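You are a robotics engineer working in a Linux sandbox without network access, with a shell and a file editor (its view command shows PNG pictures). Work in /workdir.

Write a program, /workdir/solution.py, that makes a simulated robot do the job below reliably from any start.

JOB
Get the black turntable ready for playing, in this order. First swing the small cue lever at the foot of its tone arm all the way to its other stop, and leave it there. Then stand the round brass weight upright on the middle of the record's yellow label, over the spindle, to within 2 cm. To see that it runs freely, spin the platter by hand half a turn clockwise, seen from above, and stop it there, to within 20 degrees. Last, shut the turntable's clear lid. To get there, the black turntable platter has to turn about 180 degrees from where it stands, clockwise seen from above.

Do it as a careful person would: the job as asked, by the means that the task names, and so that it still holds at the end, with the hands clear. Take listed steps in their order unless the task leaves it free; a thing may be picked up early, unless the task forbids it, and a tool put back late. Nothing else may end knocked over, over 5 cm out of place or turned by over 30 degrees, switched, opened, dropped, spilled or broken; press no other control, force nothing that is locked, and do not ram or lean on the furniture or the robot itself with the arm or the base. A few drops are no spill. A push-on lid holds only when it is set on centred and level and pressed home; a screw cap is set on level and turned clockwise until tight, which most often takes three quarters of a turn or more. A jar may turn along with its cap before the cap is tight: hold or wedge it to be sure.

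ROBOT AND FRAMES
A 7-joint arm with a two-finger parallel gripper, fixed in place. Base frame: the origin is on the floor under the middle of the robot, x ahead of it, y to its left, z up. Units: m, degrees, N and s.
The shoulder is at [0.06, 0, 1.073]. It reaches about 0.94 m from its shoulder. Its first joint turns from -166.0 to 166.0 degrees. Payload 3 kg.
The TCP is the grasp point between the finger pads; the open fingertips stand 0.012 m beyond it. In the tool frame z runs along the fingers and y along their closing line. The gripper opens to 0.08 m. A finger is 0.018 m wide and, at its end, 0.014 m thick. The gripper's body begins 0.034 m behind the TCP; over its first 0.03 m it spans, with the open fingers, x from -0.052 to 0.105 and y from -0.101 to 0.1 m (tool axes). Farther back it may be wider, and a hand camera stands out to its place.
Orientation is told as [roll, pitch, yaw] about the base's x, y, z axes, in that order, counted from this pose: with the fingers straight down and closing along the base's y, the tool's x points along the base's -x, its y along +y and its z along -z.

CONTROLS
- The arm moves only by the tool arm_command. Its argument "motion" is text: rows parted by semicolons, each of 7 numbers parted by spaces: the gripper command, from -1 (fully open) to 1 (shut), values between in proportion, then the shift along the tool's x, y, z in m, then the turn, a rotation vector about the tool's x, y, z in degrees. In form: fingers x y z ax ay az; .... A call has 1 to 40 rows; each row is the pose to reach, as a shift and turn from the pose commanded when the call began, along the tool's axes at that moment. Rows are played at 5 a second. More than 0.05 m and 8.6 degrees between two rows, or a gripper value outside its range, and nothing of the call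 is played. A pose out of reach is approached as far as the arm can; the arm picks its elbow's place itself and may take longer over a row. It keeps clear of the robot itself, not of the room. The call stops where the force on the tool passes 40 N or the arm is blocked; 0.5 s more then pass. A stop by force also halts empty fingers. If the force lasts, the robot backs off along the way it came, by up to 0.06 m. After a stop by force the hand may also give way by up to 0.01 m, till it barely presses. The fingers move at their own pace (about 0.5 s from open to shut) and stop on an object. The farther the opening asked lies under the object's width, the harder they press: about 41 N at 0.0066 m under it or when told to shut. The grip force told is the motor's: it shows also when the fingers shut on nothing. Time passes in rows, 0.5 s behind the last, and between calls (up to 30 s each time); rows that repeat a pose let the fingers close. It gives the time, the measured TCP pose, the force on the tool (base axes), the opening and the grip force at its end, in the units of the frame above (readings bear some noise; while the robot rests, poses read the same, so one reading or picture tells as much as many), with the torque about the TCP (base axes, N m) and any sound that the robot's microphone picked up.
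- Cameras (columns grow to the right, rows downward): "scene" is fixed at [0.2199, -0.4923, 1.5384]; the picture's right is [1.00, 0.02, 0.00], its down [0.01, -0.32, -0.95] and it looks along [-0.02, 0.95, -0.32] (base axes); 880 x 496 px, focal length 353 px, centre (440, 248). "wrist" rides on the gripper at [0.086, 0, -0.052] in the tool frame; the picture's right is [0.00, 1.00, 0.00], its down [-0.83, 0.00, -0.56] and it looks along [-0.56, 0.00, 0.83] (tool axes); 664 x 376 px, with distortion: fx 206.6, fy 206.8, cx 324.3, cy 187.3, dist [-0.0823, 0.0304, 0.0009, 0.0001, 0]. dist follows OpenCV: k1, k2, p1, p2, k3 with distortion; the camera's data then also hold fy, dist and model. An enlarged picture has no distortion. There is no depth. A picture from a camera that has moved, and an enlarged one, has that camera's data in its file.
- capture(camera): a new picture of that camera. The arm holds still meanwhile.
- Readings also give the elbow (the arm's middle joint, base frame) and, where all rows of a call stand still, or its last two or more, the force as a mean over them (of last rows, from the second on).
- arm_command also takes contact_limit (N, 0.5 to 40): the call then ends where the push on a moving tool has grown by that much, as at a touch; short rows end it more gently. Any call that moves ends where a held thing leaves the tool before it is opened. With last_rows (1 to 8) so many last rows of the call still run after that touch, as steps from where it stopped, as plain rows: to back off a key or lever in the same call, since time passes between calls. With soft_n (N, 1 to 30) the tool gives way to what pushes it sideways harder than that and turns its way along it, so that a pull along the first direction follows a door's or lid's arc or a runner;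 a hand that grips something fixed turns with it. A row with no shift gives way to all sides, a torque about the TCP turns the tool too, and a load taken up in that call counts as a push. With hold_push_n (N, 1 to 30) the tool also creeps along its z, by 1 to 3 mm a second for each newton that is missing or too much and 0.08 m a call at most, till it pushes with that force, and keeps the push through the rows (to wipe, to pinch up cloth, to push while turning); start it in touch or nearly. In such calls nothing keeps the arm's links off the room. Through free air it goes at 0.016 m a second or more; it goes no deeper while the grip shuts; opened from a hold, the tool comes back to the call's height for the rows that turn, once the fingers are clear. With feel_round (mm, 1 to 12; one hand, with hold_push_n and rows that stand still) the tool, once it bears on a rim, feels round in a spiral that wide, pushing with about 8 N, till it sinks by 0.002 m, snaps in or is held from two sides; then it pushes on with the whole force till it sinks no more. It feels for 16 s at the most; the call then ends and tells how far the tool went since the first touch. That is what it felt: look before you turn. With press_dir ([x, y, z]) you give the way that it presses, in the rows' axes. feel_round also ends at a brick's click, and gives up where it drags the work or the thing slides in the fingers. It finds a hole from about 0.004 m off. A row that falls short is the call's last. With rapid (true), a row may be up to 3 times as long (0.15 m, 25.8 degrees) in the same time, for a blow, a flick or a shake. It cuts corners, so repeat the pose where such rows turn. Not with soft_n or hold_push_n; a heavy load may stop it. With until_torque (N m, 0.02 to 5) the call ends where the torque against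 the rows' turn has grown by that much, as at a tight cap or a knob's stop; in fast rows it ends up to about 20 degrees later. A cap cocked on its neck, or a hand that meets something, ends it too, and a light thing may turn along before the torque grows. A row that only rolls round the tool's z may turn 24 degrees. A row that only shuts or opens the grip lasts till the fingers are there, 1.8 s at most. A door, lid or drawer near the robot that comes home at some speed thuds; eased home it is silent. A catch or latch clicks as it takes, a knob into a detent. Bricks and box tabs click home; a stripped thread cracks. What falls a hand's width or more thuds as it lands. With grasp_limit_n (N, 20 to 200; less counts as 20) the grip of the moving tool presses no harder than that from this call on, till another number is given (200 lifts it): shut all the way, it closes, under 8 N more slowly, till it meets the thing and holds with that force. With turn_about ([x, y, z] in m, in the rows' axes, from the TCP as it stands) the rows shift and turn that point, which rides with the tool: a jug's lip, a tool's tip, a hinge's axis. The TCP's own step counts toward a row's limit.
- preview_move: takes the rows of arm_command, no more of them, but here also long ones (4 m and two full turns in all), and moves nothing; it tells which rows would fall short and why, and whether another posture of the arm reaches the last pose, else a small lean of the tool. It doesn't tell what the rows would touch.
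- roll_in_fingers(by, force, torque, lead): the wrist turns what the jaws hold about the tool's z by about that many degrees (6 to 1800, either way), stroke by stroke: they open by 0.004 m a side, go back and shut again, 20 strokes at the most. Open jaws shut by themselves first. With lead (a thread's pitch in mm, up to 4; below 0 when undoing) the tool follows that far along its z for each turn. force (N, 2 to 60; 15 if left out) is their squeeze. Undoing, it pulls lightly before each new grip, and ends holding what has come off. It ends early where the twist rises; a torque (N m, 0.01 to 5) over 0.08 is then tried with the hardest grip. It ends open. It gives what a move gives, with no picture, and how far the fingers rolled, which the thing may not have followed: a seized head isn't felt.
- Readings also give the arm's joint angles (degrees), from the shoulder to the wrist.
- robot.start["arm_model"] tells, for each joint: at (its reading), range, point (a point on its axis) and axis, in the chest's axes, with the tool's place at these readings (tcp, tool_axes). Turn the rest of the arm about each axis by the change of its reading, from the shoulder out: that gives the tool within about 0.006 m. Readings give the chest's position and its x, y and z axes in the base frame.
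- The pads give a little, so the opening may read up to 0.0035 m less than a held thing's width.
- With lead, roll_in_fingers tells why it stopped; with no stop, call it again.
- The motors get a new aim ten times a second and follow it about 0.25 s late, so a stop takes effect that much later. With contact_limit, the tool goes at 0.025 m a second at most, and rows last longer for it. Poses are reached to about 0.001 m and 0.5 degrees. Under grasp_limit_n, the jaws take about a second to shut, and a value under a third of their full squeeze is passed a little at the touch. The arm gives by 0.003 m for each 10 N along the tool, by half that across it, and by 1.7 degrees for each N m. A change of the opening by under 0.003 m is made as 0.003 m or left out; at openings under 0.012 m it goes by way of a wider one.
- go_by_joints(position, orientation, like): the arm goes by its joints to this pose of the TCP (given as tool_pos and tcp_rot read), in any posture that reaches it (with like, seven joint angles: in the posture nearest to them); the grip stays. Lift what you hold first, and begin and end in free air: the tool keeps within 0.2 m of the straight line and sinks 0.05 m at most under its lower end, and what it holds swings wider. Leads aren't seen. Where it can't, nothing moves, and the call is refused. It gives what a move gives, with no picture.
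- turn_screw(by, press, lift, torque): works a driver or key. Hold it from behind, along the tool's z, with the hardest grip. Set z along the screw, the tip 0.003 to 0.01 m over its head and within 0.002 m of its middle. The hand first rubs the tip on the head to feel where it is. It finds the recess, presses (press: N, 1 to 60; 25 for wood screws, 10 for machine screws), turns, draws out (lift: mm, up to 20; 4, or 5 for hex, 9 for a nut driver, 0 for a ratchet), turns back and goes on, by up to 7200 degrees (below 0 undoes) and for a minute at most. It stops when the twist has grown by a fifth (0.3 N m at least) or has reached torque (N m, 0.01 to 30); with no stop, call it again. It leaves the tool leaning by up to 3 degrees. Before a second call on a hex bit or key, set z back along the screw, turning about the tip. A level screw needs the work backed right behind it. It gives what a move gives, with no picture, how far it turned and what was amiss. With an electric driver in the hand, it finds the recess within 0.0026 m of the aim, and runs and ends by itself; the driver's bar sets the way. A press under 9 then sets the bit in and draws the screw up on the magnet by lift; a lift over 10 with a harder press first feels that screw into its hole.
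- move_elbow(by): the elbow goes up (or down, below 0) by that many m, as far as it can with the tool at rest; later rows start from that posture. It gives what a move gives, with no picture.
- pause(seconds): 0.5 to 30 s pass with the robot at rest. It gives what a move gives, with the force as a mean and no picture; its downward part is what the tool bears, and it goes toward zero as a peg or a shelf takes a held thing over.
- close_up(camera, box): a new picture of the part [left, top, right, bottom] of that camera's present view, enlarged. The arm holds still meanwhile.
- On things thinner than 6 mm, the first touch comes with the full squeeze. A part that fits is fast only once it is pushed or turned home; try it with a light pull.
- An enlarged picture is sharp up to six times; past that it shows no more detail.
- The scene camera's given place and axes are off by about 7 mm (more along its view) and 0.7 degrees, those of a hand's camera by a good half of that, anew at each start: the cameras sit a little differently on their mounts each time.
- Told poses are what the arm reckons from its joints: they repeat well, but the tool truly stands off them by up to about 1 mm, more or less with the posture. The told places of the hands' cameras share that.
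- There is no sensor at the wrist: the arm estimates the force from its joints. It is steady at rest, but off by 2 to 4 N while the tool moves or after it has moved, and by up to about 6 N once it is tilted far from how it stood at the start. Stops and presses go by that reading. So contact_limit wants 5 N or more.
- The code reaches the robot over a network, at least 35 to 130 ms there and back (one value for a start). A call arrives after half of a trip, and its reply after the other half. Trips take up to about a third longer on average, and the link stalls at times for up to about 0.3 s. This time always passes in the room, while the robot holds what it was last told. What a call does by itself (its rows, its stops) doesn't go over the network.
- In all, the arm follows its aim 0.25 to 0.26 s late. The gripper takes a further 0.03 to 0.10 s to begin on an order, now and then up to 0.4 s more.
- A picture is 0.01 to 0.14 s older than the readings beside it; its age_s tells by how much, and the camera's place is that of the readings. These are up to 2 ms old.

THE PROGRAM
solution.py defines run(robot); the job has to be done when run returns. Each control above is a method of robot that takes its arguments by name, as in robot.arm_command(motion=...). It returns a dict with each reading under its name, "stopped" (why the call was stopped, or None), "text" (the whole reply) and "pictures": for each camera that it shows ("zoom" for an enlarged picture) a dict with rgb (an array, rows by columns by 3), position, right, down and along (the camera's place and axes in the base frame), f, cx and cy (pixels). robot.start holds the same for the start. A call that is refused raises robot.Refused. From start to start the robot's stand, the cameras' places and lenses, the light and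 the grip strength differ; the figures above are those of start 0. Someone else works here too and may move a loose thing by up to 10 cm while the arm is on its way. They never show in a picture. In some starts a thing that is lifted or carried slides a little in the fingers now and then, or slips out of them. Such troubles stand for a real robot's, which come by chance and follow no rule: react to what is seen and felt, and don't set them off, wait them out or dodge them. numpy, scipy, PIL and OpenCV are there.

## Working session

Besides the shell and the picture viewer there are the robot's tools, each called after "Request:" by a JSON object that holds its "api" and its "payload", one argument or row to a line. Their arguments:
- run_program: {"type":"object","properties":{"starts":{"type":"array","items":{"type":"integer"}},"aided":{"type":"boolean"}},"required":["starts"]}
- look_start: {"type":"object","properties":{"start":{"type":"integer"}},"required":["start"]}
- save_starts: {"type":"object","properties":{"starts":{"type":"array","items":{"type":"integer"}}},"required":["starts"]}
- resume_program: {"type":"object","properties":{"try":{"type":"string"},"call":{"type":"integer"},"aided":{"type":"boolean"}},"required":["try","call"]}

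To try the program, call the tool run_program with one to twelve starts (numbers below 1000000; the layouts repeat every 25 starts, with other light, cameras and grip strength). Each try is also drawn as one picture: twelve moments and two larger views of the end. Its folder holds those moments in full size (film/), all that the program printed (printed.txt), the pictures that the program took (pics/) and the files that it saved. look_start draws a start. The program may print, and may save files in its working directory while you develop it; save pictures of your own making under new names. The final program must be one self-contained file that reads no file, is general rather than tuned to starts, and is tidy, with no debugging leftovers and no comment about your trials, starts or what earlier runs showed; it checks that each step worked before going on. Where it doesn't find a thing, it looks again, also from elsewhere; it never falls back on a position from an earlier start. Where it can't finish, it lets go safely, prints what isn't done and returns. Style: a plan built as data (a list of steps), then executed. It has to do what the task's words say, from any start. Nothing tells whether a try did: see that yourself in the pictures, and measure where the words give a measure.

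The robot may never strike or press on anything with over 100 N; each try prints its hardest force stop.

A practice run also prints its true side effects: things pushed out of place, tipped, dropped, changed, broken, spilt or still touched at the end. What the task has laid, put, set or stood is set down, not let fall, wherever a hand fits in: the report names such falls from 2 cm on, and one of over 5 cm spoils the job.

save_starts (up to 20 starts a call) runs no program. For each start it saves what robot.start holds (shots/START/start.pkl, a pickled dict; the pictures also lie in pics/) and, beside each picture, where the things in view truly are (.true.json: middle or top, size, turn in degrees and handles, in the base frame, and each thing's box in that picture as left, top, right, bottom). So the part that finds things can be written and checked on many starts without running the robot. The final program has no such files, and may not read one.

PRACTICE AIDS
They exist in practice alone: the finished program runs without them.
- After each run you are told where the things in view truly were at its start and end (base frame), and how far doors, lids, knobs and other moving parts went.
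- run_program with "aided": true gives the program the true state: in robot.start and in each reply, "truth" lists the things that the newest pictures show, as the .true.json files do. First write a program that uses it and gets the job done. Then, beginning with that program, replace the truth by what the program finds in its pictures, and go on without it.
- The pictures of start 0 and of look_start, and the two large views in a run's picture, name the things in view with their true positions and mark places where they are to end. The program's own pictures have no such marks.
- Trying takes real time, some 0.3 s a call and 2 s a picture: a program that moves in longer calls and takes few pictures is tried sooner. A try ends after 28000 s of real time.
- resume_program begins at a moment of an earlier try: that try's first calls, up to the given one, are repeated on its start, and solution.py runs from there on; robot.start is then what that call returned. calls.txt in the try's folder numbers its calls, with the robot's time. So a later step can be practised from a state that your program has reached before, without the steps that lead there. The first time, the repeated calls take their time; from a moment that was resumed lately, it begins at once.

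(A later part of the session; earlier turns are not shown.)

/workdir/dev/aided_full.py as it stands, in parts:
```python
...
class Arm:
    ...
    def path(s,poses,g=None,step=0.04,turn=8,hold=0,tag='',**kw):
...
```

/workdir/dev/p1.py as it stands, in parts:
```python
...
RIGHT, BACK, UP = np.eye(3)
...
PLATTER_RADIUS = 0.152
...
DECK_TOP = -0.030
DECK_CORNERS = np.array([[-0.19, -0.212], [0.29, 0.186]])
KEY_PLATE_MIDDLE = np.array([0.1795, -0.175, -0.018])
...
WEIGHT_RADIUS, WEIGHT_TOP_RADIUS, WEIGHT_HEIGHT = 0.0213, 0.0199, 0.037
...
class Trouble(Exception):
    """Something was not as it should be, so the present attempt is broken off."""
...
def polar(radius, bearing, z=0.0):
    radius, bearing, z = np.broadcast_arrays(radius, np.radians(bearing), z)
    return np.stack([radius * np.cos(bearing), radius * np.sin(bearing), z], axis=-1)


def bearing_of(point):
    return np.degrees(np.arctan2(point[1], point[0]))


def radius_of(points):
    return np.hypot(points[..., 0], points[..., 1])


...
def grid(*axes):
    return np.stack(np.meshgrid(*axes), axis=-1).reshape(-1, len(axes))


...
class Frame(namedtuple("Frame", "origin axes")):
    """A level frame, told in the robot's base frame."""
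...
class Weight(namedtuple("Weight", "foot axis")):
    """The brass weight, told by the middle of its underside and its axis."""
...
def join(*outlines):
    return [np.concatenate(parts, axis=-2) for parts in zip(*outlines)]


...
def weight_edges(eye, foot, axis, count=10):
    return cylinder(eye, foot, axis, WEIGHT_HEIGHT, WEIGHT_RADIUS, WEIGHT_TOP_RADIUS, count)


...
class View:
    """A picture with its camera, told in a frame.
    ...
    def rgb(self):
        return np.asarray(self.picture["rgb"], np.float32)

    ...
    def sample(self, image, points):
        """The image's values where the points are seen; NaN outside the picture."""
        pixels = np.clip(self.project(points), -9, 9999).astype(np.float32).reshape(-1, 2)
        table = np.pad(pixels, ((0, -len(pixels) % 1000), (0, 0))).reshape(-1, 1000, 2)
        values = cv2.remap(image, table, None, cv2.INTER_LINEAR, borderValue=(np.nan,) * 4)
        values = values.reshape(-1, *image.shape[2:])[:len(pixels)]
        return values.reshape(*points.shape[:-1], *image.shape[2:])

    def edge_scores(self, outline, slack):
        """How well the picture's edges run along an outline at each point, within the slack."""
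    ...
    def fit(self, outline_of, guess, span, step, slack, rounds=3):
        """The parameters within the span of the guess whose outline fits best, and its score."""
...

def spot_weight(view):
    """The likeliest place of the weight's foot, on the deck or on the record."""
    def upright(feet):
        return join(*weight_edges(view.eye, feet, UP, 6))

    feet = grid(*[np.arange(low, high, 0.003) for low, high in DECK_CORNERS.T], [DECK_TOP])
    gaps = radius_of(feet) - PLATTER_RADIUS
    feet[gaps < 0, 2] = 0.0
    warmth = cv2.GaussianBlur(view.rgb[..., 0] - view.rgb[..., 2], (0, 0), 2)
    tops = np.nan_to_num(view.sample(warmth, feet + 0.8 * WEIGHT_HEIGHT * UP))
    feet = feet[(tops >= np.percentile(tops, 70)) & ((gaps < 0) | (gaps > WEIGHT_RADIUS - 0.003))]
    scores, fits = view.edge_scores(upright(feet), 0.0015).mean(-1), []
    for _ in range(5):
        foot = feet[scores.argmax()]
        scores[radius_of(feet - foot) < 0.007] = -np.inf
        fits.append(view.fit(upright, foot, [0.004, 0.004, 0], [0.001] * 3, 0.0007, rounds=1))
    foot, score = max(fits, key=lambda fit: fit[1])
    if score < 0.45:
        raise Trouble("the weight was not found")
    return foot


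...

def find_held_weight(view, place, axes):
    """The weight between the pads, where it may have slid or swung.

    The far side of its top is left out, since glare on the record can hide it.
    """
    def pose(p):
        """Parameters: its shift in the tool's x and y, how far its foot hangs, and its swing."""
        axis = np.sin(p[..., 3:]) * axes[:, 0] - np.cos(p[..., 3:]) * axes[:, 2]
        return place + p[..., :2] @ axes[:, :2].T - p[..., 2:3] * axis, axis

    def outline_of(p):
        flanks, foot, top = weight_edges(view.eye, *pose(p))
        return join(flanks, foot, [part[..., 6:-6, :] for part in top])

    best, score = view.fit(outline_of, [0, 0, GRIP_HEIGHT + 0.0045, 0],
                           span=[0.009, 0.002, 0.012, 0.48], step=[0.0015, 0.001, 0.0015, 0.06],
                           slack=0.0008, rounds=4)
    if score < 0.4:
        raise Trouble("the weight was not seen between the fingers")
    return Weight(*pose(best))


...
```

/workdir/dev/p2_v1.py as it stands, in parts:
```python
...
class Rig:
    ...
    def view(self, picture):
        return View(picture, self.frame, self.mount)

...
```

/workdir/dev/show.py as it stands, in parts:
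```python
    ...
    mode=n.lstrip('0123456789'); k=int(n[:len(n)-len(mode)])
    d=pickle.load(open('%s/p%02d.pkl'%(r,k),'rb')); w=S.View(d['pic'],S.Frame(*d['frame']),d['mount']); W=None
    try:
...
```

```bash
cd /workdir && cat dev/p3.py && echo ------- && cat dev/e11.py && echo ------- && cat dev/e12.py && echo ------ && ls runs dev
```

```text
# ---- dev logging
import pickle as _pk, time as _tm
np.set_printoptions(precision=1,suppress=True,linewidth=200)
_LOG=open('log.txt','w'); _N=[0]
def _log(*a): print(*a,file=_LOG); _LOG.flush()
def _fmt(x):
    if isinstance(x,Weight): return 'W(%s,%s)'%(x.foot*1e3,x.axis[:2]*57)
    if isinstance(x,np.ndarray): return str(x*1e3) if x.size<=6 else 'arr'
    if isinstance(x,tuple): return '('+','.join(_fmt(y) for y in x)+')'
    return '%.4f'%x if isinstance(x,float) else str(x)
def _wrap(name):
    f=globals()[name]
    def g(*a,**k):
        r=f(*a,**k); _log('  >',name,_fmt(r)); return r
    globals()[name]=g
for _n in 'find_label find_heading refine_heading calibrate clockwise_turn find_lever spot_weight find_weight find_held_weight find_lid_opening'.split(): _wrap(_n)
def _wrapm(cls,name,post):
    f=getattr(cls,name)
    def g(s,*a,**k):
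        r=f(s,*a,**k); post(s,r,a,k); return r
    setattr(cls,name,g)
def _state(s,r,a,k):
    d=s.reading; _log('t%.1f'%d['t'],s.place*1e3,'F',d['force'],'w%.4f'%d['gripper_width'],'q',np.round(d['joint angles']).astype(int),{x:k[x] for x in k if x not in('hold','step')} or '',(d['stopped'] or '')[:70],d.get('heard') or '')
def _pic(s,r,a,k):
    _N[0]+=1; _pk.dump(dict(pic=r.picture,frame=tuple(s.frame),mount=s.mount,place=s.place,axes=s.axes,args=a),open('p%02d.pkl'%_N[0],'wb')); _log('pic',_N[0])
_wrapm(Rig,'play',_state); _wrapm(Rig,'swing',_state); _wrapm(Rig,'look',_pic); _wrapm(Rig,'zoom',_pic); _wrapm(Rig,'probe',lambda s,r,a,k:_log('  probe early %.1f'%(r*1e3)))
_wrapm(Job,'carry_out',lambda s,r,a,k:_log('=====',a[0].name,r,s.rig.frame.origin*1e3,'%.2f'%bearing_of(s.rig.frame.axes[:,0])))
-------

def run(robot):
    job=Job(robot); plan=job.plan(); rig=job.rig
    job.carry_out(plan[0])
    k=int(round(robot.start['joint angles'][0]*10))
    spots=CASES[KEY.get(k,0)]
    def truth():
        d=robot.capture(camera='wrist'); t=d['truth']; t=t['things'] if isinstance(t,dict) else t
        w=[x for x in t if x['name']=='brass weight']
        return w and (np.round(rig.frame.local(w[0]['centre'])*1e3),w[0]['tilt'])
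    for r,b in spots:
        job.setbacks=0
        try:
            job.pick_up(job.look_at_weight())
            z=OVER_SPINDLE if r<0.04 else OVER_RECORD
            rig.rise(OVER_SPINDLE+GRIP_HEIGHT)
            rig.move((polar(r,b,rig.place[2]),rig.axes),(polar(r,b,z+GRIP_HEIGHT),rig.axes),step=0.02)
        except Trouble as e: print('setup',e)
        job.withdraw() if not rig.holds_weight else (rig.set_grip(OPEN),job.withdraw())
        print('DROP',r,b,truth()); _log('DROP',r,b)
        ok=job.carry_out(plan[2]); print(' ->',ok,truth())
        if not ok: break
KEY={563:0,371:1,493:2,323:3}
CASES=[[(0.012,233),(0.02,233),(0.006,233),(0.152,233)],[(0.016,233),(0.009,100),(0.004,0),(0.158,233)],[(0.023,233),(0.008,233),(0.147,233),(0.165,233)],[(0.014,180),(0.018,270),(0.176,233),(0.171,233)]]
-------

def run(robot):
    job=Job(robot); plan=job.plan(); rig=job.rig
    job.carry_out(plan[0])
    r=KEY[int(round(robot.start['joint angles'][0]*10))]
    def truth():
        d=robot.capture(camera='wrist'); t=d['truth']; t=t['things'] if isinstance(t,dict) else t
        w=[x for x in t if x['name']=='brass weight']
        return w and (np.round(rig.frame.local(w[0]['centre'])*1e3),w[0]['tilt'],w[0]['yaw'])
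    job.pick_up(job.look_at_weight())
    rig.move((polar(r,233,rig.place[2]),rig.axes),step=0.02)
    rig.set_grip(OPEN); job.withdraw()
    for k in range(3):
        rig.stand_at(OVERVIEW+OTHER_VIEWPOINTS[k]); rig.look()
    t=truth(); print('DROP',r,t); _log('DROP',r,t)
    if t:
        over=t[0]/1e3
        for d in ([0,0,0],[0.003,-0.002,0]):
            rig.move((over+d+0.073*UP,job.grasping_axes(over))); rig.zoom(over,0.04)
KEY={563:0.153,371:0.157,493:0.161,323:0.165,670:0.169,234:0.150}
------
dev:
aided_full.py
cal.pkl
data.py
e1.py
e10.py
e11.py
e12.py
e2.py
e3.py
e4.py
e5.py
e6.py
e7.py
e8.py
e9.py
lib.py
m1.py
p1.py
p2.py
p3.py
pr.sh
sheet.py
show.py
sum.py
t1.py
t2.py
t3.py
t4.py
t5.py
t6.py
t7.py
t8.py
vis0.py
vis1.py

runs:
002_start1
004_start0
005_start0
006_start0
007_start0
008_start0
009_start1
010_start0
010_start10
010_start11
010_start12
010_start2
010_start3
010_start4
010_start5
010_start6
010_start7
010_start8
010_start9
011_start0
012_start100
012_start104
013_start101
013_start102
013_start103
013_start105
013_start106
013_start107
013_start108
013_start109
015_start101
016_start101
016_start102
016_start103
017_start101
017_start102
017_start103
018_start101
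018_start102
018_start103
018_start3
018_start4
019_start101
019_start102
019_start110
019_start111
019_start112
019_start113
019_start114
019_start115
019_start116
019_start3
020_start117
020_start118
020_start119
020_start120
020_start121
020_start122
020_start123
020_start124
020_start125
020_start126
020_start127
020_start128
021_start128
022_start128
023_start128
024_start0
024_start1
024_start101
024_start2
025_start0
025_start1
025_start101
025_start2
025_start5
025_start6
```

```bash
cd /workdir && cp dev/p1.py dev/p1_v1.py && cp dev/p2.py dev/p2_v1.py && cat dev/p1.py dev/p2.py > solution.py && python -c "import solution" && cat dev/sheet.py && for d in runs/024_start* ; do echo == $d; grep -v '^t' $d/log.txt | tail -n +12 | cut -c1-110 | head -60; done 2>/dev/null | head -150
```

```text
import sys,cv2,numpy as np,pickle
def load(f):
    if f.endswith('.pkl'): return np.ascontiguousarray(pickle.load(open(f,'rb'))['pic']['rgb'][:,:,::-1])
    return cv2.imread(f)
def sheet(files,n,w=664,gamma=1.0):
    L=[]
    for f in files:
        a=load(f) if isinstance(f,str) else f
        a=cv2.resize(a,(w,int(w*376/664)),interpolation=cv2.INTER_AREA if a.shape[1]>w else cv2.INTER_CUBIC)
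        a=(255*(a/255.)**gamma).astype(np.uint8)
        if isinstance(f,str): cv2.putText(a,'/'.join(f.split('/')[-3:])[-40:],(3,12),0,0.4,(0,255,255),1)
        L.append(a)
    while len(L)%n: L.append(np.zeros_like(L[0]))
    return np.vstack([np.hstack(L[i:i+n]) for i in range(0,len(L),n)])
if __name__=='__main__':
    cv2.imwrite(sys.argv[1],sheet(sys.argv[5:],int(sys.argv[2]),int(sys.argv[3]),float(sys.argv[4])))
== runs/024_start0
pic 8
pic 9
  > calibrate ([ 0.6  0.1 -3.8  3.3 -0.5 -9.9],[ 0.4 -9.7 11.9])
  > refine_heading 0.2500
===== find the turntable True [202.8 632.9 996.5] -45.10
pic 10
  > spot_weight [-130. -176.  -30.]
pic 11
  > find_weight W([-131.7 -175.5  -30. ],[0. 0.])
pic 12
  > find_weight W([-132.  -175.5  -30. ],[0. 0.])
DROP 0.016 233
pic 13
  > spot_weight [-186.  151.  -30.]
pic 14
  > spot_weight [-172.  148.  -30.]
pic 15
  > spot_weight [291. 131. -30.]
pic 16
  > spot_weight [-187.  154.  -30.]
pic 17
  > spot_weight [-176.  149.  -30.]
pic 18
  > spot_weight [291. 131. -30.]
pic 19
  > spot_weight [-184.  155.  -30.]
pic 20
  > spot_weight [-166.  135.  -30.]
pic 21
  > spot_weight [291. 131. -30.]
===== stand the weight over the spindle False [202.8 632.9 996.5] -45.10
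== runs/024_start1
pic 8
pic 9
  > calibrate ([  3.    1.5   4.2   1.3  -1.  -13.4],[-3.5 -2.5  4.1])
  > refine_heading 0.8750
===== find the turntable True [237.2 525.3 996.3] -44.85
pic 10
  > spot_weight [-130. -175.  -30.]
pic 11
  > find_weight W([-132.5 -175.   -29.5],[0. 0.])
pic 12
  > find_weight W([-132.  -175.   -29.7],[-0.7  0. ])
DROP 0.023 233
pic 13
  > spot_weight [ 28. -22.   0.]
pic 14
  > find_weight None
pic 15
  > spot_weight [-179.  -37.  -30.]
pic 16
  > find_weight None
pic 17
pic 18
  > spot_weight [ 29. -21.   0.]
pic 19
  > find_weight None
pic 20
  > spot_weight [-17. -21.   0.]
pic 21
  > find_weight W([-12.4 -17.2   4.5],[ -8.7 -10.1])
pic 22
  > find_weight None
pic 23
  > spot_weight [194.  22. -30.]
pic 24
  > find_weight None
pic 25
  > spot_weight [287. -67. -30.]
pic 26
  > find_weight None
pic 27
  > spot_weight [ 186. -161.  -30.]
pic 28
  > find_weight None
pic 29
  > spot_weight [ -97. -198.  -30.]
pic 30
  > spot_weight [ 27. -23.   0.]
pic 31
  > find_weight None
pic 32
  > spot_weight [-168.  -18.  -30.]
pic 33
  > find_weight None
pic 34
pic 35
  > spot_weight [ 28. -22.   0.]
pic 36
  > find_weight None
pic 37
  > spot_weight [-17. -20.   0.]
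== runs/024_start101
pic 8
pic 9
  > calibrate ([ 1.7  1.7 -3.  -2.8 -1.7  1.3],[-1.1 -3.2 10.1])
  > refine_heading -0.2500
===== find the turntable True [238.1 526.5 997. ] -45.31
pic 10
  > spot_weight [-129. -176.  -30.]
pic 11
  > find_weight W([-131.5 -176.5  -30. ],[0. 0.])
pic 12
  > find_weight W([-131.5 -176.5  -30. ],[0. 0.])
DROP 0.012 233
pic 13
  > spot_weight [-173.  132.  -30.]
pic 14
  > spot_weight [-160.  126.  -30.]
pic 15
  > spot_weight [-19. -22.   0.]
pic 16
  > find_weight None
pic 17
  > spot_weight [-10. -12.   0.]
pic 18
  > find_weight None
pic 19
  > spot_weight [  0. -30.   0.]
pic 20
  > find_weight None
pic 21
  > spot_weight [-15. -19.   0.]
pic 22
  > find_weight W([ -9.9 -11.9   5.9],[-10.4 -11.8])
pic 23
  > find_weight W([ -9.6 -12.2   5.7],[-10.4 -11.1])
pic 24
  > find_held_weight W([ -8.8 -12.4  17.1],[-10.6 -12.2])
  probe early 4.1
pic 25
  > spot_weight [-37. -47.   0.]
pic 26
  > find_weight W([-38.  -46.2  -0.5],[0. 0.])
pic 27
  > find_weight W([-37.7 -46.2  -0.5],[0. 0.])
pic 28
  > find_held_weight W([-36.8 -46.    8.8],[-0.2 -0.1])
pic 29
  > find_held_weight W([-0.1 -0.4 16.9],[-0.2 -0.1])
  probe early -0.8
pic 30
  > spot_weight [ 1. -1.  0.]
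pic 31
  > find_weight W([-0.2  0.2 -0.2],[ 0.  -0.7])
pic 32
  > find_weight W([-0.2  0.7 -0.2],[ 0.  -0.7])
===== stand the weight over the spindle True [238.1 526.5 997. ] -45.31
pic 33
```

```bash
cd /workdir && for d in runs/024_start* runs/025_start*; do echo == $d; grep -h -E 'DROP|->' $d/printed.txt | cut -c1-150; ls $d/*.pkl | wc -l; done
```

```text
== runs/024_start0
DROP 0.016 233 (array([-12., -15.,  25.]), 17)
 -> False (array([-13., -15.,  25.]), 17)
21
== runs/024_start1
DROP 0.023 233 (array([-16., -19.,  24.]), 13)
 -> True (array([-1.,  1., 20.]), 0)
DROP 0.008 233 (array([-11., -13.,  25.]), 17)
 -> False (array([-11., -12.,  25.]), 17)
58
== runs/024_start101
DROP 0.012 233 (array([-14., -16.,  24.]), 16)
 -> True (array([-1., -0., 19.]), 0)
DROP 0.02 233 (array([-14., -24.,  23.]), 13)
 -> True (array([-1., -0., 19.]), 0)
DROP 0.006 233 (array([-10., -12.,  25.]), 20)
 -> False (array([ -6., -11.,  25.]), 19)
65
== runs/024_start2
DROP 0.014 180 (array([-21.,   0.,  24.]), 15)
 -> False (array([-22.,  -1.,  24.]), 15)
21
== runs/025_start0
DROP 0.157 (array([-139., -158.,   -9.]), 90, -82.0)
17
== runs/025_start1
DROP 0.161 (array([-124., -163.,   -8.]), 90, -83.0)
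17
== runs/025_start101
DROP 0.153 (array([-122., -160.,   -9.]), 90, -80.0)
17
== runs/025_start2
DROP 0.165 (array([ -87., -177.,   -9.]), 90, -79.0)
17
== runs/025_start5
DROP 0.169 (array([-122., -160.,   -8.]), 90, -82.0)
17
== runs/025_start6
DROP 0.15 (array([-125., -164.,   -9.]), 90, -81.0)
19
```

```bash
cd /workdir && python - <<'EOF'
import re
s=open('dev/p1.py').read()
a=s.index('def spot_weight(view):'); b=s.index('def find_held_weight(')
new='''def resting_weight(pose):
    """The pose holds its middle's x and y, its lowest point's z, and its lean toward x and y."""
    axis = Rotation.from_rotvec(pose[..., 3:] @ [BACK, -RIGHT], degrees=True).apply(UP)
    lift = WEIGHT_RADIUS * radius_of(axis)[..., None] * UP
    return Weight(pose[..., :3] - WEIGHT_HEIGHT / 2 * axis * [1, 1, 0] + lift, axis)


def resting_poses():
    """In front of the open lid it may stand, lean on the spindle, or lie beside the platter."""
    places = grid(*[np.arange(low, high, 0.003) for low, high in FRONT_OF_DECK.T], [0.0])
    radii, bearings = radius_of(places), bearing_of(places.T)
    on_record, on_deck = radii < PLATTER_RADIUS, radii > PLATTER_RADIUS + WEIGHT_RADIUS - 0.003
    places[on_deck, 2] = DECK_TOP
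    ways = [(on_record | on_deck, 0, 0), (np.abs(radii - WEIGHT_RADIUS) < 0.01, 17, 0),
            *[(on_deck, 90, askew) for askew in (-15, 0, 15)]]
    return np.vstack([np.hstack([places, polar(lean, bearings + askew)[:, :2]])[possible]
                      for possible, lean, askew in ways])


def spot_weight(view):
    """The weight's likeliest pose."""
    def outline_of(poses):
        return join(*weight_edges(view.eye, *resting_weight(poses), 6))

    poses = resting_poses()
    warmth = cv2.GaussianBlur(view.rgb[..., 0] - view.rgb[..., 2], (0, 0), 2)
    warmth = np.nan_to_num(view.sample(warmth, poses[:, :3] + 0.8 * WEIGHT_HEIGHT * UP))
    poses = poses[warmth >= np.percentile(warmth, 70)]
    scores, fits = view.edge_scores(outline_of(poses), 0.0015).mean(-1), []
    for _ in range(6):
        pose = poses[scores.argmax()]
        scores[(radius_of(poses - pose) < 0.007) & (radius_of(poses[:, 3:] - pose[3:]) < 9)] = -1
        fits.append(view.fit(outline_of, pose, span=[0.004, 0.004, 0, 0, 0], step=[0.001] * 5,
                             slack=0.0007, rounds=1))
    pose, score = max(fits, key=lambda fit: fit[1])
    view.dbg=score
    if score < 0.45:
        raise Trouble("the weight was not found")
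    return pose


def find_weight(view, near):
    """The weight's exact pose, if it rests near the given one; else None."""
    def outline_of(poses):
        return join(*weight_edges(view.eye, *resting_weight(poses)))

    pose, _ = view.fit(outline_of, near, span=[0.01, 0.01, 0, 24, 24],
                       step=[0.002, 0.002, 1, 6, 6], slack=0.0012, rounds=1)
    pose, score = view.fit(outline_of, pose, span=[0.003, 0.003, 0.004, 6, 6],
                       step=[0.001, 0.001, 0.002, 3, 3], slack=0.0006)
    parts = [view.edge_scores(o, 0.0003) for o in weight_edges(view.eye, *resting_weight(pose))]
    view.dbg=(score,[np.mean(p>0.25) for p in parts],np.mean(np.concatenate(parts)>0.25))
    top = parts[2]
    view.pose=pose
    return pose if np.mean(top > 0.25) > 0.7 else None


'''
s=s[:a]+new+s[b:]
s=s.replace("DECK_CORNERS = np.array([[-0.19, -0.212], [0.29, 0.186]])","FRONT_OF_DECK = np.array([[-0.19, -0.212], [0.29, 0.03]])")
open('dev/p1.py','w').write(s)
EOF
cat > dev/t9.py <<'EOF'
# offline: spot_weight on every saved overview, compared with the truth of the drop tests
import sys,glob,pickle,re,time
sys.path.insert(0,'dev')
from p1 import *
from multiprocessing import Pool
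np.set_printoptions(precision=0,suppress=True,linewidth=200)
def load(f):
    d=pickle.load(open(f,'rb')); return View(d['pic'],Frame(*d['frame']),d['mount']),d
def items(run):
    L=open(run+'/log.txt').read().split('\n'); out=[]; n=None; drop=-1
    tr=[eval(re.sub(r'array','',l.split(' ',3 if '024' in run else 2)[-1])) for l in open(run+'/printed.txt') if l.startswith('DROP')]
    started=False
    for l in L:
        if l.startswith('===== find'): started=True
        if l.startswith('DROP'): drop+=1
        if l.startswith('pic') and started:
            f=run+'/p%02d.pkl'%int(l.split()[1]); out.append((f,tr[drop] if drop>=0 else None))
    return out
def job(x):
    f,t=x; v,d=load(f)
    if d['args']: return None
    t0=time.process_time()
    try: p=spot_weight(v)
    except Trouble: p=None
    return f[5:],t,None if p is None else p*[1e3,1e3,1e3,1,1],round(float(v.dbg),2),d['place']*1e3,round(time.process_time()-t0,1)
if __name__=='__main__':
    X=[x for r in sys.argv[1:] for x in items(r)]
    with Pool(4) as P:
        for r in P.map(job,X):
            if r: print(*r)
EOF
nproc; python dev/t9.py runs/024_start* runs/025_start* | cut -c1-150
```

```text
2
024_start0/p10.pkl None [-130. -176.  -30.   -0.   -0.] 0.93 [  41. -170.  224.] 0.3
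024_start0/p13.pkl ([-12.0, -15.0, 25.0], 17) [-11. -15.   0.  -9. -15.] 0.9 [  40. -169.  224.] 0.3
024_start0/p14.pkl ([-12.0, -15.0, 25.0], 17) [-11. -15.   0.  -9. -15.] 0.88 [  61. -190.  235.] 0.3
024_start0/p15.pkl ([-12.0, -15.0, 25.0], 17) [-12. -15.   0.  -9. -15.] 0.97 [  20. -179.  244.] 0.2
024_start0/p16.pkl ([-12.0, -15.0, 25.0], 17) [-11. -15.   0.  -9. -15.] 0.89 [  40. -170.  223.] 0.3
024_start0/p17.pkl ([-12.0, -15.0, 25.0], 17) [-11. -15.   0.  -9. -15.] 0.89 [  60. -190.  234.] 0.3
024_start0/p18.pkl ([-12.0, -15.0, 25.0], 17) [-11. -16.   0.  -9. -15.] 0.95 [  20. -180.  244.] 0.3
024_start0/p19.pkl ([-12.0, -15.0, 25.0], 17) [-11. -15.   0.  -9. -15.] 0.87 [  41. -170.  224.] 0.2
024_start0/p20.pkl ([-12.0, -15.0, 25.0], 17) [-11. -15.   0.  -9. -15.] 0.87 [  60. -189.  235.] 0.2
024_start0/p21.pkl ([-12.0, -15.0, 25.0], 17) [-11. -16.   0.  -9. -15.] 0.96 [  20. -180.  244.] 0.3
024_start1/p10.pkl None [-130. -175.  -30.   -0.   -0.] 1.08 [  40. -170.  224.] 0.3
024_start1/p13.pkl ([-16.0, -19.0, 24.0], 13) [-14. -22.   0.  -8. -15.] 0.94 [  40. -170.  224.] 0.3
024_start1/p15.pkl ([-16.0, -19.0, 24.0], 13) [-13. -21.   0.  -9. -14.] 1.05 [ 28. -21.  94.] 0.3
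024_start1/p17.pkl ([-16.0, -19.0, 24.0], 13) None 0.4 [-179.  -37.   64.] 0.6
024_start1/p18.pkl ([-16.0, -19.0, 24.0], 13) [-14. -23.   0.  -8. -15.] 0.84 [  60. -191.  233.] 0.2
024_start1/p20.pkl ([-16.0, -19.0, 24.0], 13) [-13. -21.   0.  -9. -14.] 1.06 [ 29. -21.  94.] 0.2
024_start1/p23.pkl ([-16.0, -19.0, 24.0], 13) [-15. -21.   0. -11. -13.] 1.11 [-15. -20.  98.] 0.3
024_start1/p25.pkl ([-16.0, -19.0, 24.0], 13) [ 197. -100.  -30.   88.  -19.] 0.51 [195.  21.  64.] 0.3
024_start1/p27.pkl ([-16.0, -19.0, 24.0], 13) [ 186. -161.  -30.    0.   -0.] 0.5 [286. -67.  64.] 0.3
024_start1/p29.pkl ([-16.0, -19.0, 24.0], 13) [ -92. -197.  -30.  -16.  -88.] 0.71 [ 186. -161.   64.] 0.3
024_start1/p30.pkl ([-16.0, -19.0, 24.0], 13) [-15. -22.   0. -10. -14.] 0.97 [  21. -180.  244.] 0.3
024_start1/p32.pkl ([-16.0, -19.0, 24.0], 13) [-14. -21.   0.  -9. -14.] 1.04 [ 27. -23.  95.] 0.3
024_start1/p34.pkl ([-16.0, -19.0, 24.0], 13) None 0.34 [-168.  -17.   64.] 0.6
024_start1/p35.pkl ([-16.0, -19.0, 24.0], 13) [-14. -22.   0.  -8. -15.] 0.92 [  39. -170.  224.] 0.3
024_start1/p37.pkl ([-16.0, -19.0, 24.0], 13) [-14. -20.   0.  -9. -14.] 1.02 [ 28. -21.  94.] 0.3
024_start1/p41.pkl ([-16.0, -19.0, 24.0], 13) [-37. -50.   0.  -0.  -0.] 0.82 [  61. -190.  233.] 0.3
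024_start1/p46.pkl ([-16.0, -19.0, 24.0], 13) [ 0. -1.  0. -0.  0.] 0.94 [  60. -190.  233.] 0.3
024_start1/p49.pkl ([-16.0, -19.0, 24.0], 13) [ 0.  0.  0. -0.  0.] 0.94 [  40. -170.  224.] 0.3
024_start1/p52.pkl ([-11.0, -13.0, 25.0], 17) [-10. -15.   0.  -9. -15.] 0.84 [  40. -170.  225.] 0.3
024_start1/p53.pkl ([-11.0, -13.0, 25.0], 17) [-10. -15.   0.  -9. -15.] 0.82 [  60. -190.  233.] 0.3
024_start1/p54.pkl ([-11.0, -13.0, 25.0], 17) [-10. -16.   0.  -9. -15.] 0.81 [  20. -181.  244.] 0.3
024_start1/p56.pkl ([-11.0, -13.0, 25.0], 17) [-11. -15.   0. -10. -14.] 1.07 [-18. -23.  94.] 0.3
024_start1/p58.pkl ([-11.0, -13.0, 25.0], 17) [ 226. -216.  -30.   47.  -77.] 0.54 [190.   7.  64.] 0.3
024_start101/p10.pkl None [-129. -176.  -30.   -0.   -0.] 1.12 [  40. -170.  224.] 0.3
024_start101/p13.pkl ([-14.0, -16.0, 24.0], 16) [-12. -17.   0. -10. -14.] 0.98 [  41. -170.  224.] 0.3
024_start101/p14.pkl ([-14.0, -16.0, 24.0], 16) [-12. -18.   0. -10. -14.] 1.0 [  60. -190.  233.] 0.3
024_start101/p15.pkl ([-14.0, -16.0, 24.0], 16) [-12. -17.   0. -10. -14.] 1.0 [  20. -180.  245.] 0.3
024_start101/p17.pkl ([-14.0, -16.0, 24.0], 16) [-13. -16.   0. -10. -14.] 1.02 [-20. -22.  93.] 0.3
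024_start101/p19.pkl ([-14.0, -16.0, 24.0], 16) [-13. -16.   0. -10. -14.] 1.07 [ -9. -12.  94.] 0.3
024_start101/p21.pkl ([-14.0, -16.0, 24.0], 16) [-12. -16.   0. -10. -14.] 1.26 [ -0. -30.  94.] 0.2
024_start101/p25.pkl ([-14.0, -16.0, 24.0], 16) [-37. -47.   0.  -0.  -0.] 0.84 [  40. -170.  224.] 0.2
024_start101/p30.pkl ([-14.0, -16.0, 24.0], 16) [ 1. -1.  0.  0. -0.] 1.02 [  40. -170.  224.] 0.2
024_start101/p33.pkl ([-14.0, -16.0, 24.0], 16) [ 0. -1.  0. -0. -0.] 1.02 [  40. -170.  224.] 0.2
024_start101/p36.pkl ([-14.0, -24.0, 23.0], 13) [-13. -26.   0.  -8. -15.] 0.96 [  41. -170.  224.] 0.2
024_start101/p40.pkl ([-14.0, -24.0, 23.0], 13) [-30. -47.   0.  -0.  -0.] 0.88 [  61. -191.  233.] 0.2
024_start101/p45.pkl ([-14.0, -24.0, 23.0], 13) [ 0.  0.  0. -0.  0.] 0.99 [  60. -189.  234.] 0.2
024_start101/p48.pkl ([-14.0, -24.0, 23.0], 13) [ 1. -1.  0.  0. -0.] 1.02 [  40. -170.  224.] 0.2
024_start101/p51.pkl ([-10.0, -12.0, 25.0], 20) [ -8. -12.   0.  -8. -15.] 0.88 [  40. -169.  224.] 0.2
024_start101/p52.pkl ([-10.0, -12.0, 25.0], 20) [ -8. -13.   0.  -8. -15.] 0.87 [  60. -190.  234.] 0.2
024_start101/p53.pkl ([-10.0, -12.0, 25.0], 20) [ -8. -13.   0.  -8. -15.] 0.86 [  20. -180.  244.] 0.2
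024_start101/p54.pkl ([-10.0, -12.0, 25.0], 20) [ -8. -12.   0.  -8. -15.] 0.83 [  40. -171.  224.] 0.2
024_start101/p55.pkl ([-10.0, -12.0, 25.0], 20) [ -8. -13.   0.  -8. -15.] 0.88 [  60. -190.  234.] 0.2
024_start101/p56.pkl ([-10.0, -12.0, 25.0], 20) [ -8. -13.   0.  -8. -15.] 0.86 [  20. -180.  244.] 0.2
024_start101/p57.pkl ([-10.0, -12.0, 25.0], 20) [ -4. -11.   0.  -6. -16.] 0.9 [  40. -170.  225.] 0.3
024_start101/p58.pkl ([-10.0, -12.0, 25.0], 20) [ -5. -10.   0.  -6. -16.] 0.85 [  61. -190.  233.] 0.3
024_start101/p59.pkl ([-10.0, -12.0, 25.0], 20) [ -4. -11.   0.  -6. -16.] 0.94 [  20. -179.  244.] 0.3
024_start2/p10.pkl None [-130. -176.  -30.   -0.   -0.] 1.25 [  41. -170.  224.] 0.3
024_start2/p13.pkl ([-21.0, 0.0, 24.0], 15) [-20.  -2.   0. -17.  -2.] 0.97 [  41. -171.  225.] 0.2
024_start2/p14.pkl ([-21.0, 0.0, 24.0], 15) [-20.  -4.   0. -16.  -4.] 0.85 [  60. -191.  233.] 0.2
024_start2/p15.pkl ([-21.0, 0.0, 24.0], 15) [-20.  -3.   0. -17.  -2.] 0.99 [  20. -180.  243.] 0.2
024_start2/p16.pkl ([-21.0, 0.0, 24.0], 15) [-20.  -3.   0. -17.  -2.] 0.93 [  40. -170.  224.] 0.3
024_start2/p17.pkl ([-21.0, 0.0, 24.0], 15) [-20.  -3.   0. -17.  -2.] 0.8 [  61. -191.  234.] 0.3
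024_start2/p18.pkl ([-21.0, 0.0, 24.0], 15) [-20.  -4.   0. -17.  -2.] 1.0 [  20. -180.  244.] 0.3
024_start2/p19.pkl ([-21.0, 0.0, 24.0], 15) [-20.  -3.   0. -17.  -2.] 0.95 [  40. -170.  224.] 0.3
024_start2/p20.pkl ([-21.0, 0.0, 24.0], 15) [-20.  -3.   0. -17.  -2.] 0.86 [  61. -190.  233.] 0.3
024_start2/p21.pkl ([-21.0, 0.0, 24.0], 15) [-21.  -3.   0. -17.  -2.] 1.04 [  20. -180.  244.] 0.3
025_start0/p10.pkl None [-130. -176.  -30.   -0.   -0.] 0.92 [  41. -170.  224.] 0.2
025_start0/p13.pkl None [-138. -157.  -30.  -60.  -67.] 0.7 [  39. -170.  224.] 0.3
025_start0/p14.pkl None [-137. -157.  -30.  -59.  -68.] 0.7 [  61. -190.  234.] 0.3
025_start0/p15.pkl None [-138. -156.  -30.  -59.  -68.] 0.76 [  20. -180.  245.] 0.3
025_start1/p10.pkl None [-130. -175.  -30.   -0.   -0.] 1.1 [  40. -170.  223.] 0.3
025_start1/p13.pkl None [-122. -164.  -30.  -54.  -72.] 0.92 [  41. -171.  223.] 0.2
025_start1/p14.pkl None [-121. -166.  -30.   -0.   -0.] 0.85 [  59. -189.  234.] 0.2
025_start1/p15.pkl None [-120. -165.  -30.   -0.   -0.] 0.89 [  20. -180.  244.] 0.2
025_start101/p10.pkl None [-130. -176.  -30.   -0.   -0.] 1.12 [  39. -170.  224.] 0.3
025_start101/p13.pkl None [-120. -160.  -30.  -54.  -72.] 0.97 [  40. -170.  224.] 0.3
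025_start101/p14.pkl None [-121. -159.  -30.  -54.  -72.] 0.94 [  60. -190.  235.] 0.3
025_start101/p15.pkl None [-120. -160.  -30.  -54.  -72.] 0.88 [  20. -180.  243.] 0.2
025_start2/p10.pkl None [-130. -176.  -30.   -0.   -0.] 1.16 [  41. -170.  224.] 0.2
025_start2/p13.pkl None [ -79. -183.  -30.   -0.   -0.] 0.83 [  40. -170.  224.] 0.3
025_start2/p14.pkl None [ -82. -180.  -30.   -0.   -0.] 0.8 [  59. -190.  233.] 0.2
025_start2/p15.pkl None [ -85. -176.  -30.   -0.   -0.] 0.76 [  20. -180.  244.] 0.2
025_start5/p10.pkl None [-130. -176.  -30.   -0.   -0.] 1.13 [  40. -169.  224.] 0.3
025_start5/p13.pkl None [-119. -159.  -30.  -55.  -71.] 0.86 [  40. -170.  224.] 0.3
025_start5/p14.pkl None [-119. -158.  -30.  -55.  -71.] 0.78 [  60. -189.  234.] 0.2
025_start5/p15.pkl None [-119. -158.  -30.  -55.  -71.] 0.76 [  20. -180.  244.] 0.2
025_start6/p10.pkl None [-131. -176.  -30.   -0.   -0.] 1.12 [  40. -170.  224.] 0.2
025_start6/p12.pkl None [ -75. -174.  -30.   -0.   -0.] 0.99 [-132. -177.   64.] 0.2
025_start6/p15.pkl None [-123. -163.  -30.  -54.  -72.] 0.91 [  40. -170.  225.] 0.2
025_start6/p16.pkl None [-123. -163.  -30.  -53.  -72.] 0.89 [  60. -190.  234.] 0.2
025_start6/p17.pkl None [-123. -163.  -30.  -54.  -72.] 0.82 [  20. -180.  244.] 0.2
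```

```bash
cd /workdir && cat > dev/t10.py <<'EOF'
# offline: hover zooms; each way of resting is fitted on its own
import sys,glob,pickle,re,time
sys.path.insert(0,'dev')
from p1 import *
from t9 import load,items
from multiprocessing import Pool
np.set_printoptions(precision=0,suppress=True,linewidth=200)
def job(x):
    f,t=x; v,d=load(f)
    if not d['args'] or abs(d['args'][1]-0.04)>1e-6: return None
    near=d['args'][0]; P=resting_poses(); P=P[radius_of(P-near)<0.012]
    out=[f[5:].replace('start',''),t[0] if t else '',near*1e3]
    lean=radius_of(P[:,3:])
    for a in (0,17,90):
        Q=P[abs(lean-a)<1]
        if not len(Q): continue
        ol=lambda p: join(*weight_edges(v.eye,*resting_weight(p)))
        sc=v.edge_scores(ol(Q),0.0015).mean(-1)
        p,s=v.fit(ol,Q[sc.argmax()],span=[0.004,0.004,0.002,12,12],step=[0.001,0.001,0.002,4,4],slack=0.0008,rounds=3)
        parts=[v.edge_scores(o,0.0003) for o in weight_edges(v.eye,*resting_weight(p))]
        out.append('| %d c%.2f %s s%.2f %s'%(a,sc.max(),p*[1e3,1e3,1e3,1,1],s,' '.join('%.2f'%np.mean(q>0.25) for q in parts)))
    return out
if __name__=='__main__':
    X=[x for r in sys.argv[1:] for x in items(r)]
    with Pool(2) as P:
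        for r in P.map(job,X):
            if r: print(*r)
EOF
python dev/t10.py runs/024_start* runs/025_start* | sed 's/  */ /g; s/\. / /g; s/\.\]/]/g; s/\.0,/,/g' | cut -c1-200
```

```text
multiprocessing.pool.RemoteTraceback: 
"""
Traceback (most recent call last):
  File "/workdir/dev/t10.py", line 11, in job
    near=d['args'][0]; P=resting_poses(); P=P[radius_of(P-near)<0.012]
                                                        ~^~~~~
ValueError: operands could not be broadcast together with shapes (32457,5) (3,) 
"""

The above exception was the direct cause of the following exception:

Traceback (most recent call last):
  File "/workdir/dev/t10.py", line 26, in <module>
    for r in P.map(job,X):
             ~~~~~^^^^^^^
ValueError: operands could not be broadcast together with shapes (32457,5) (3,) 
```

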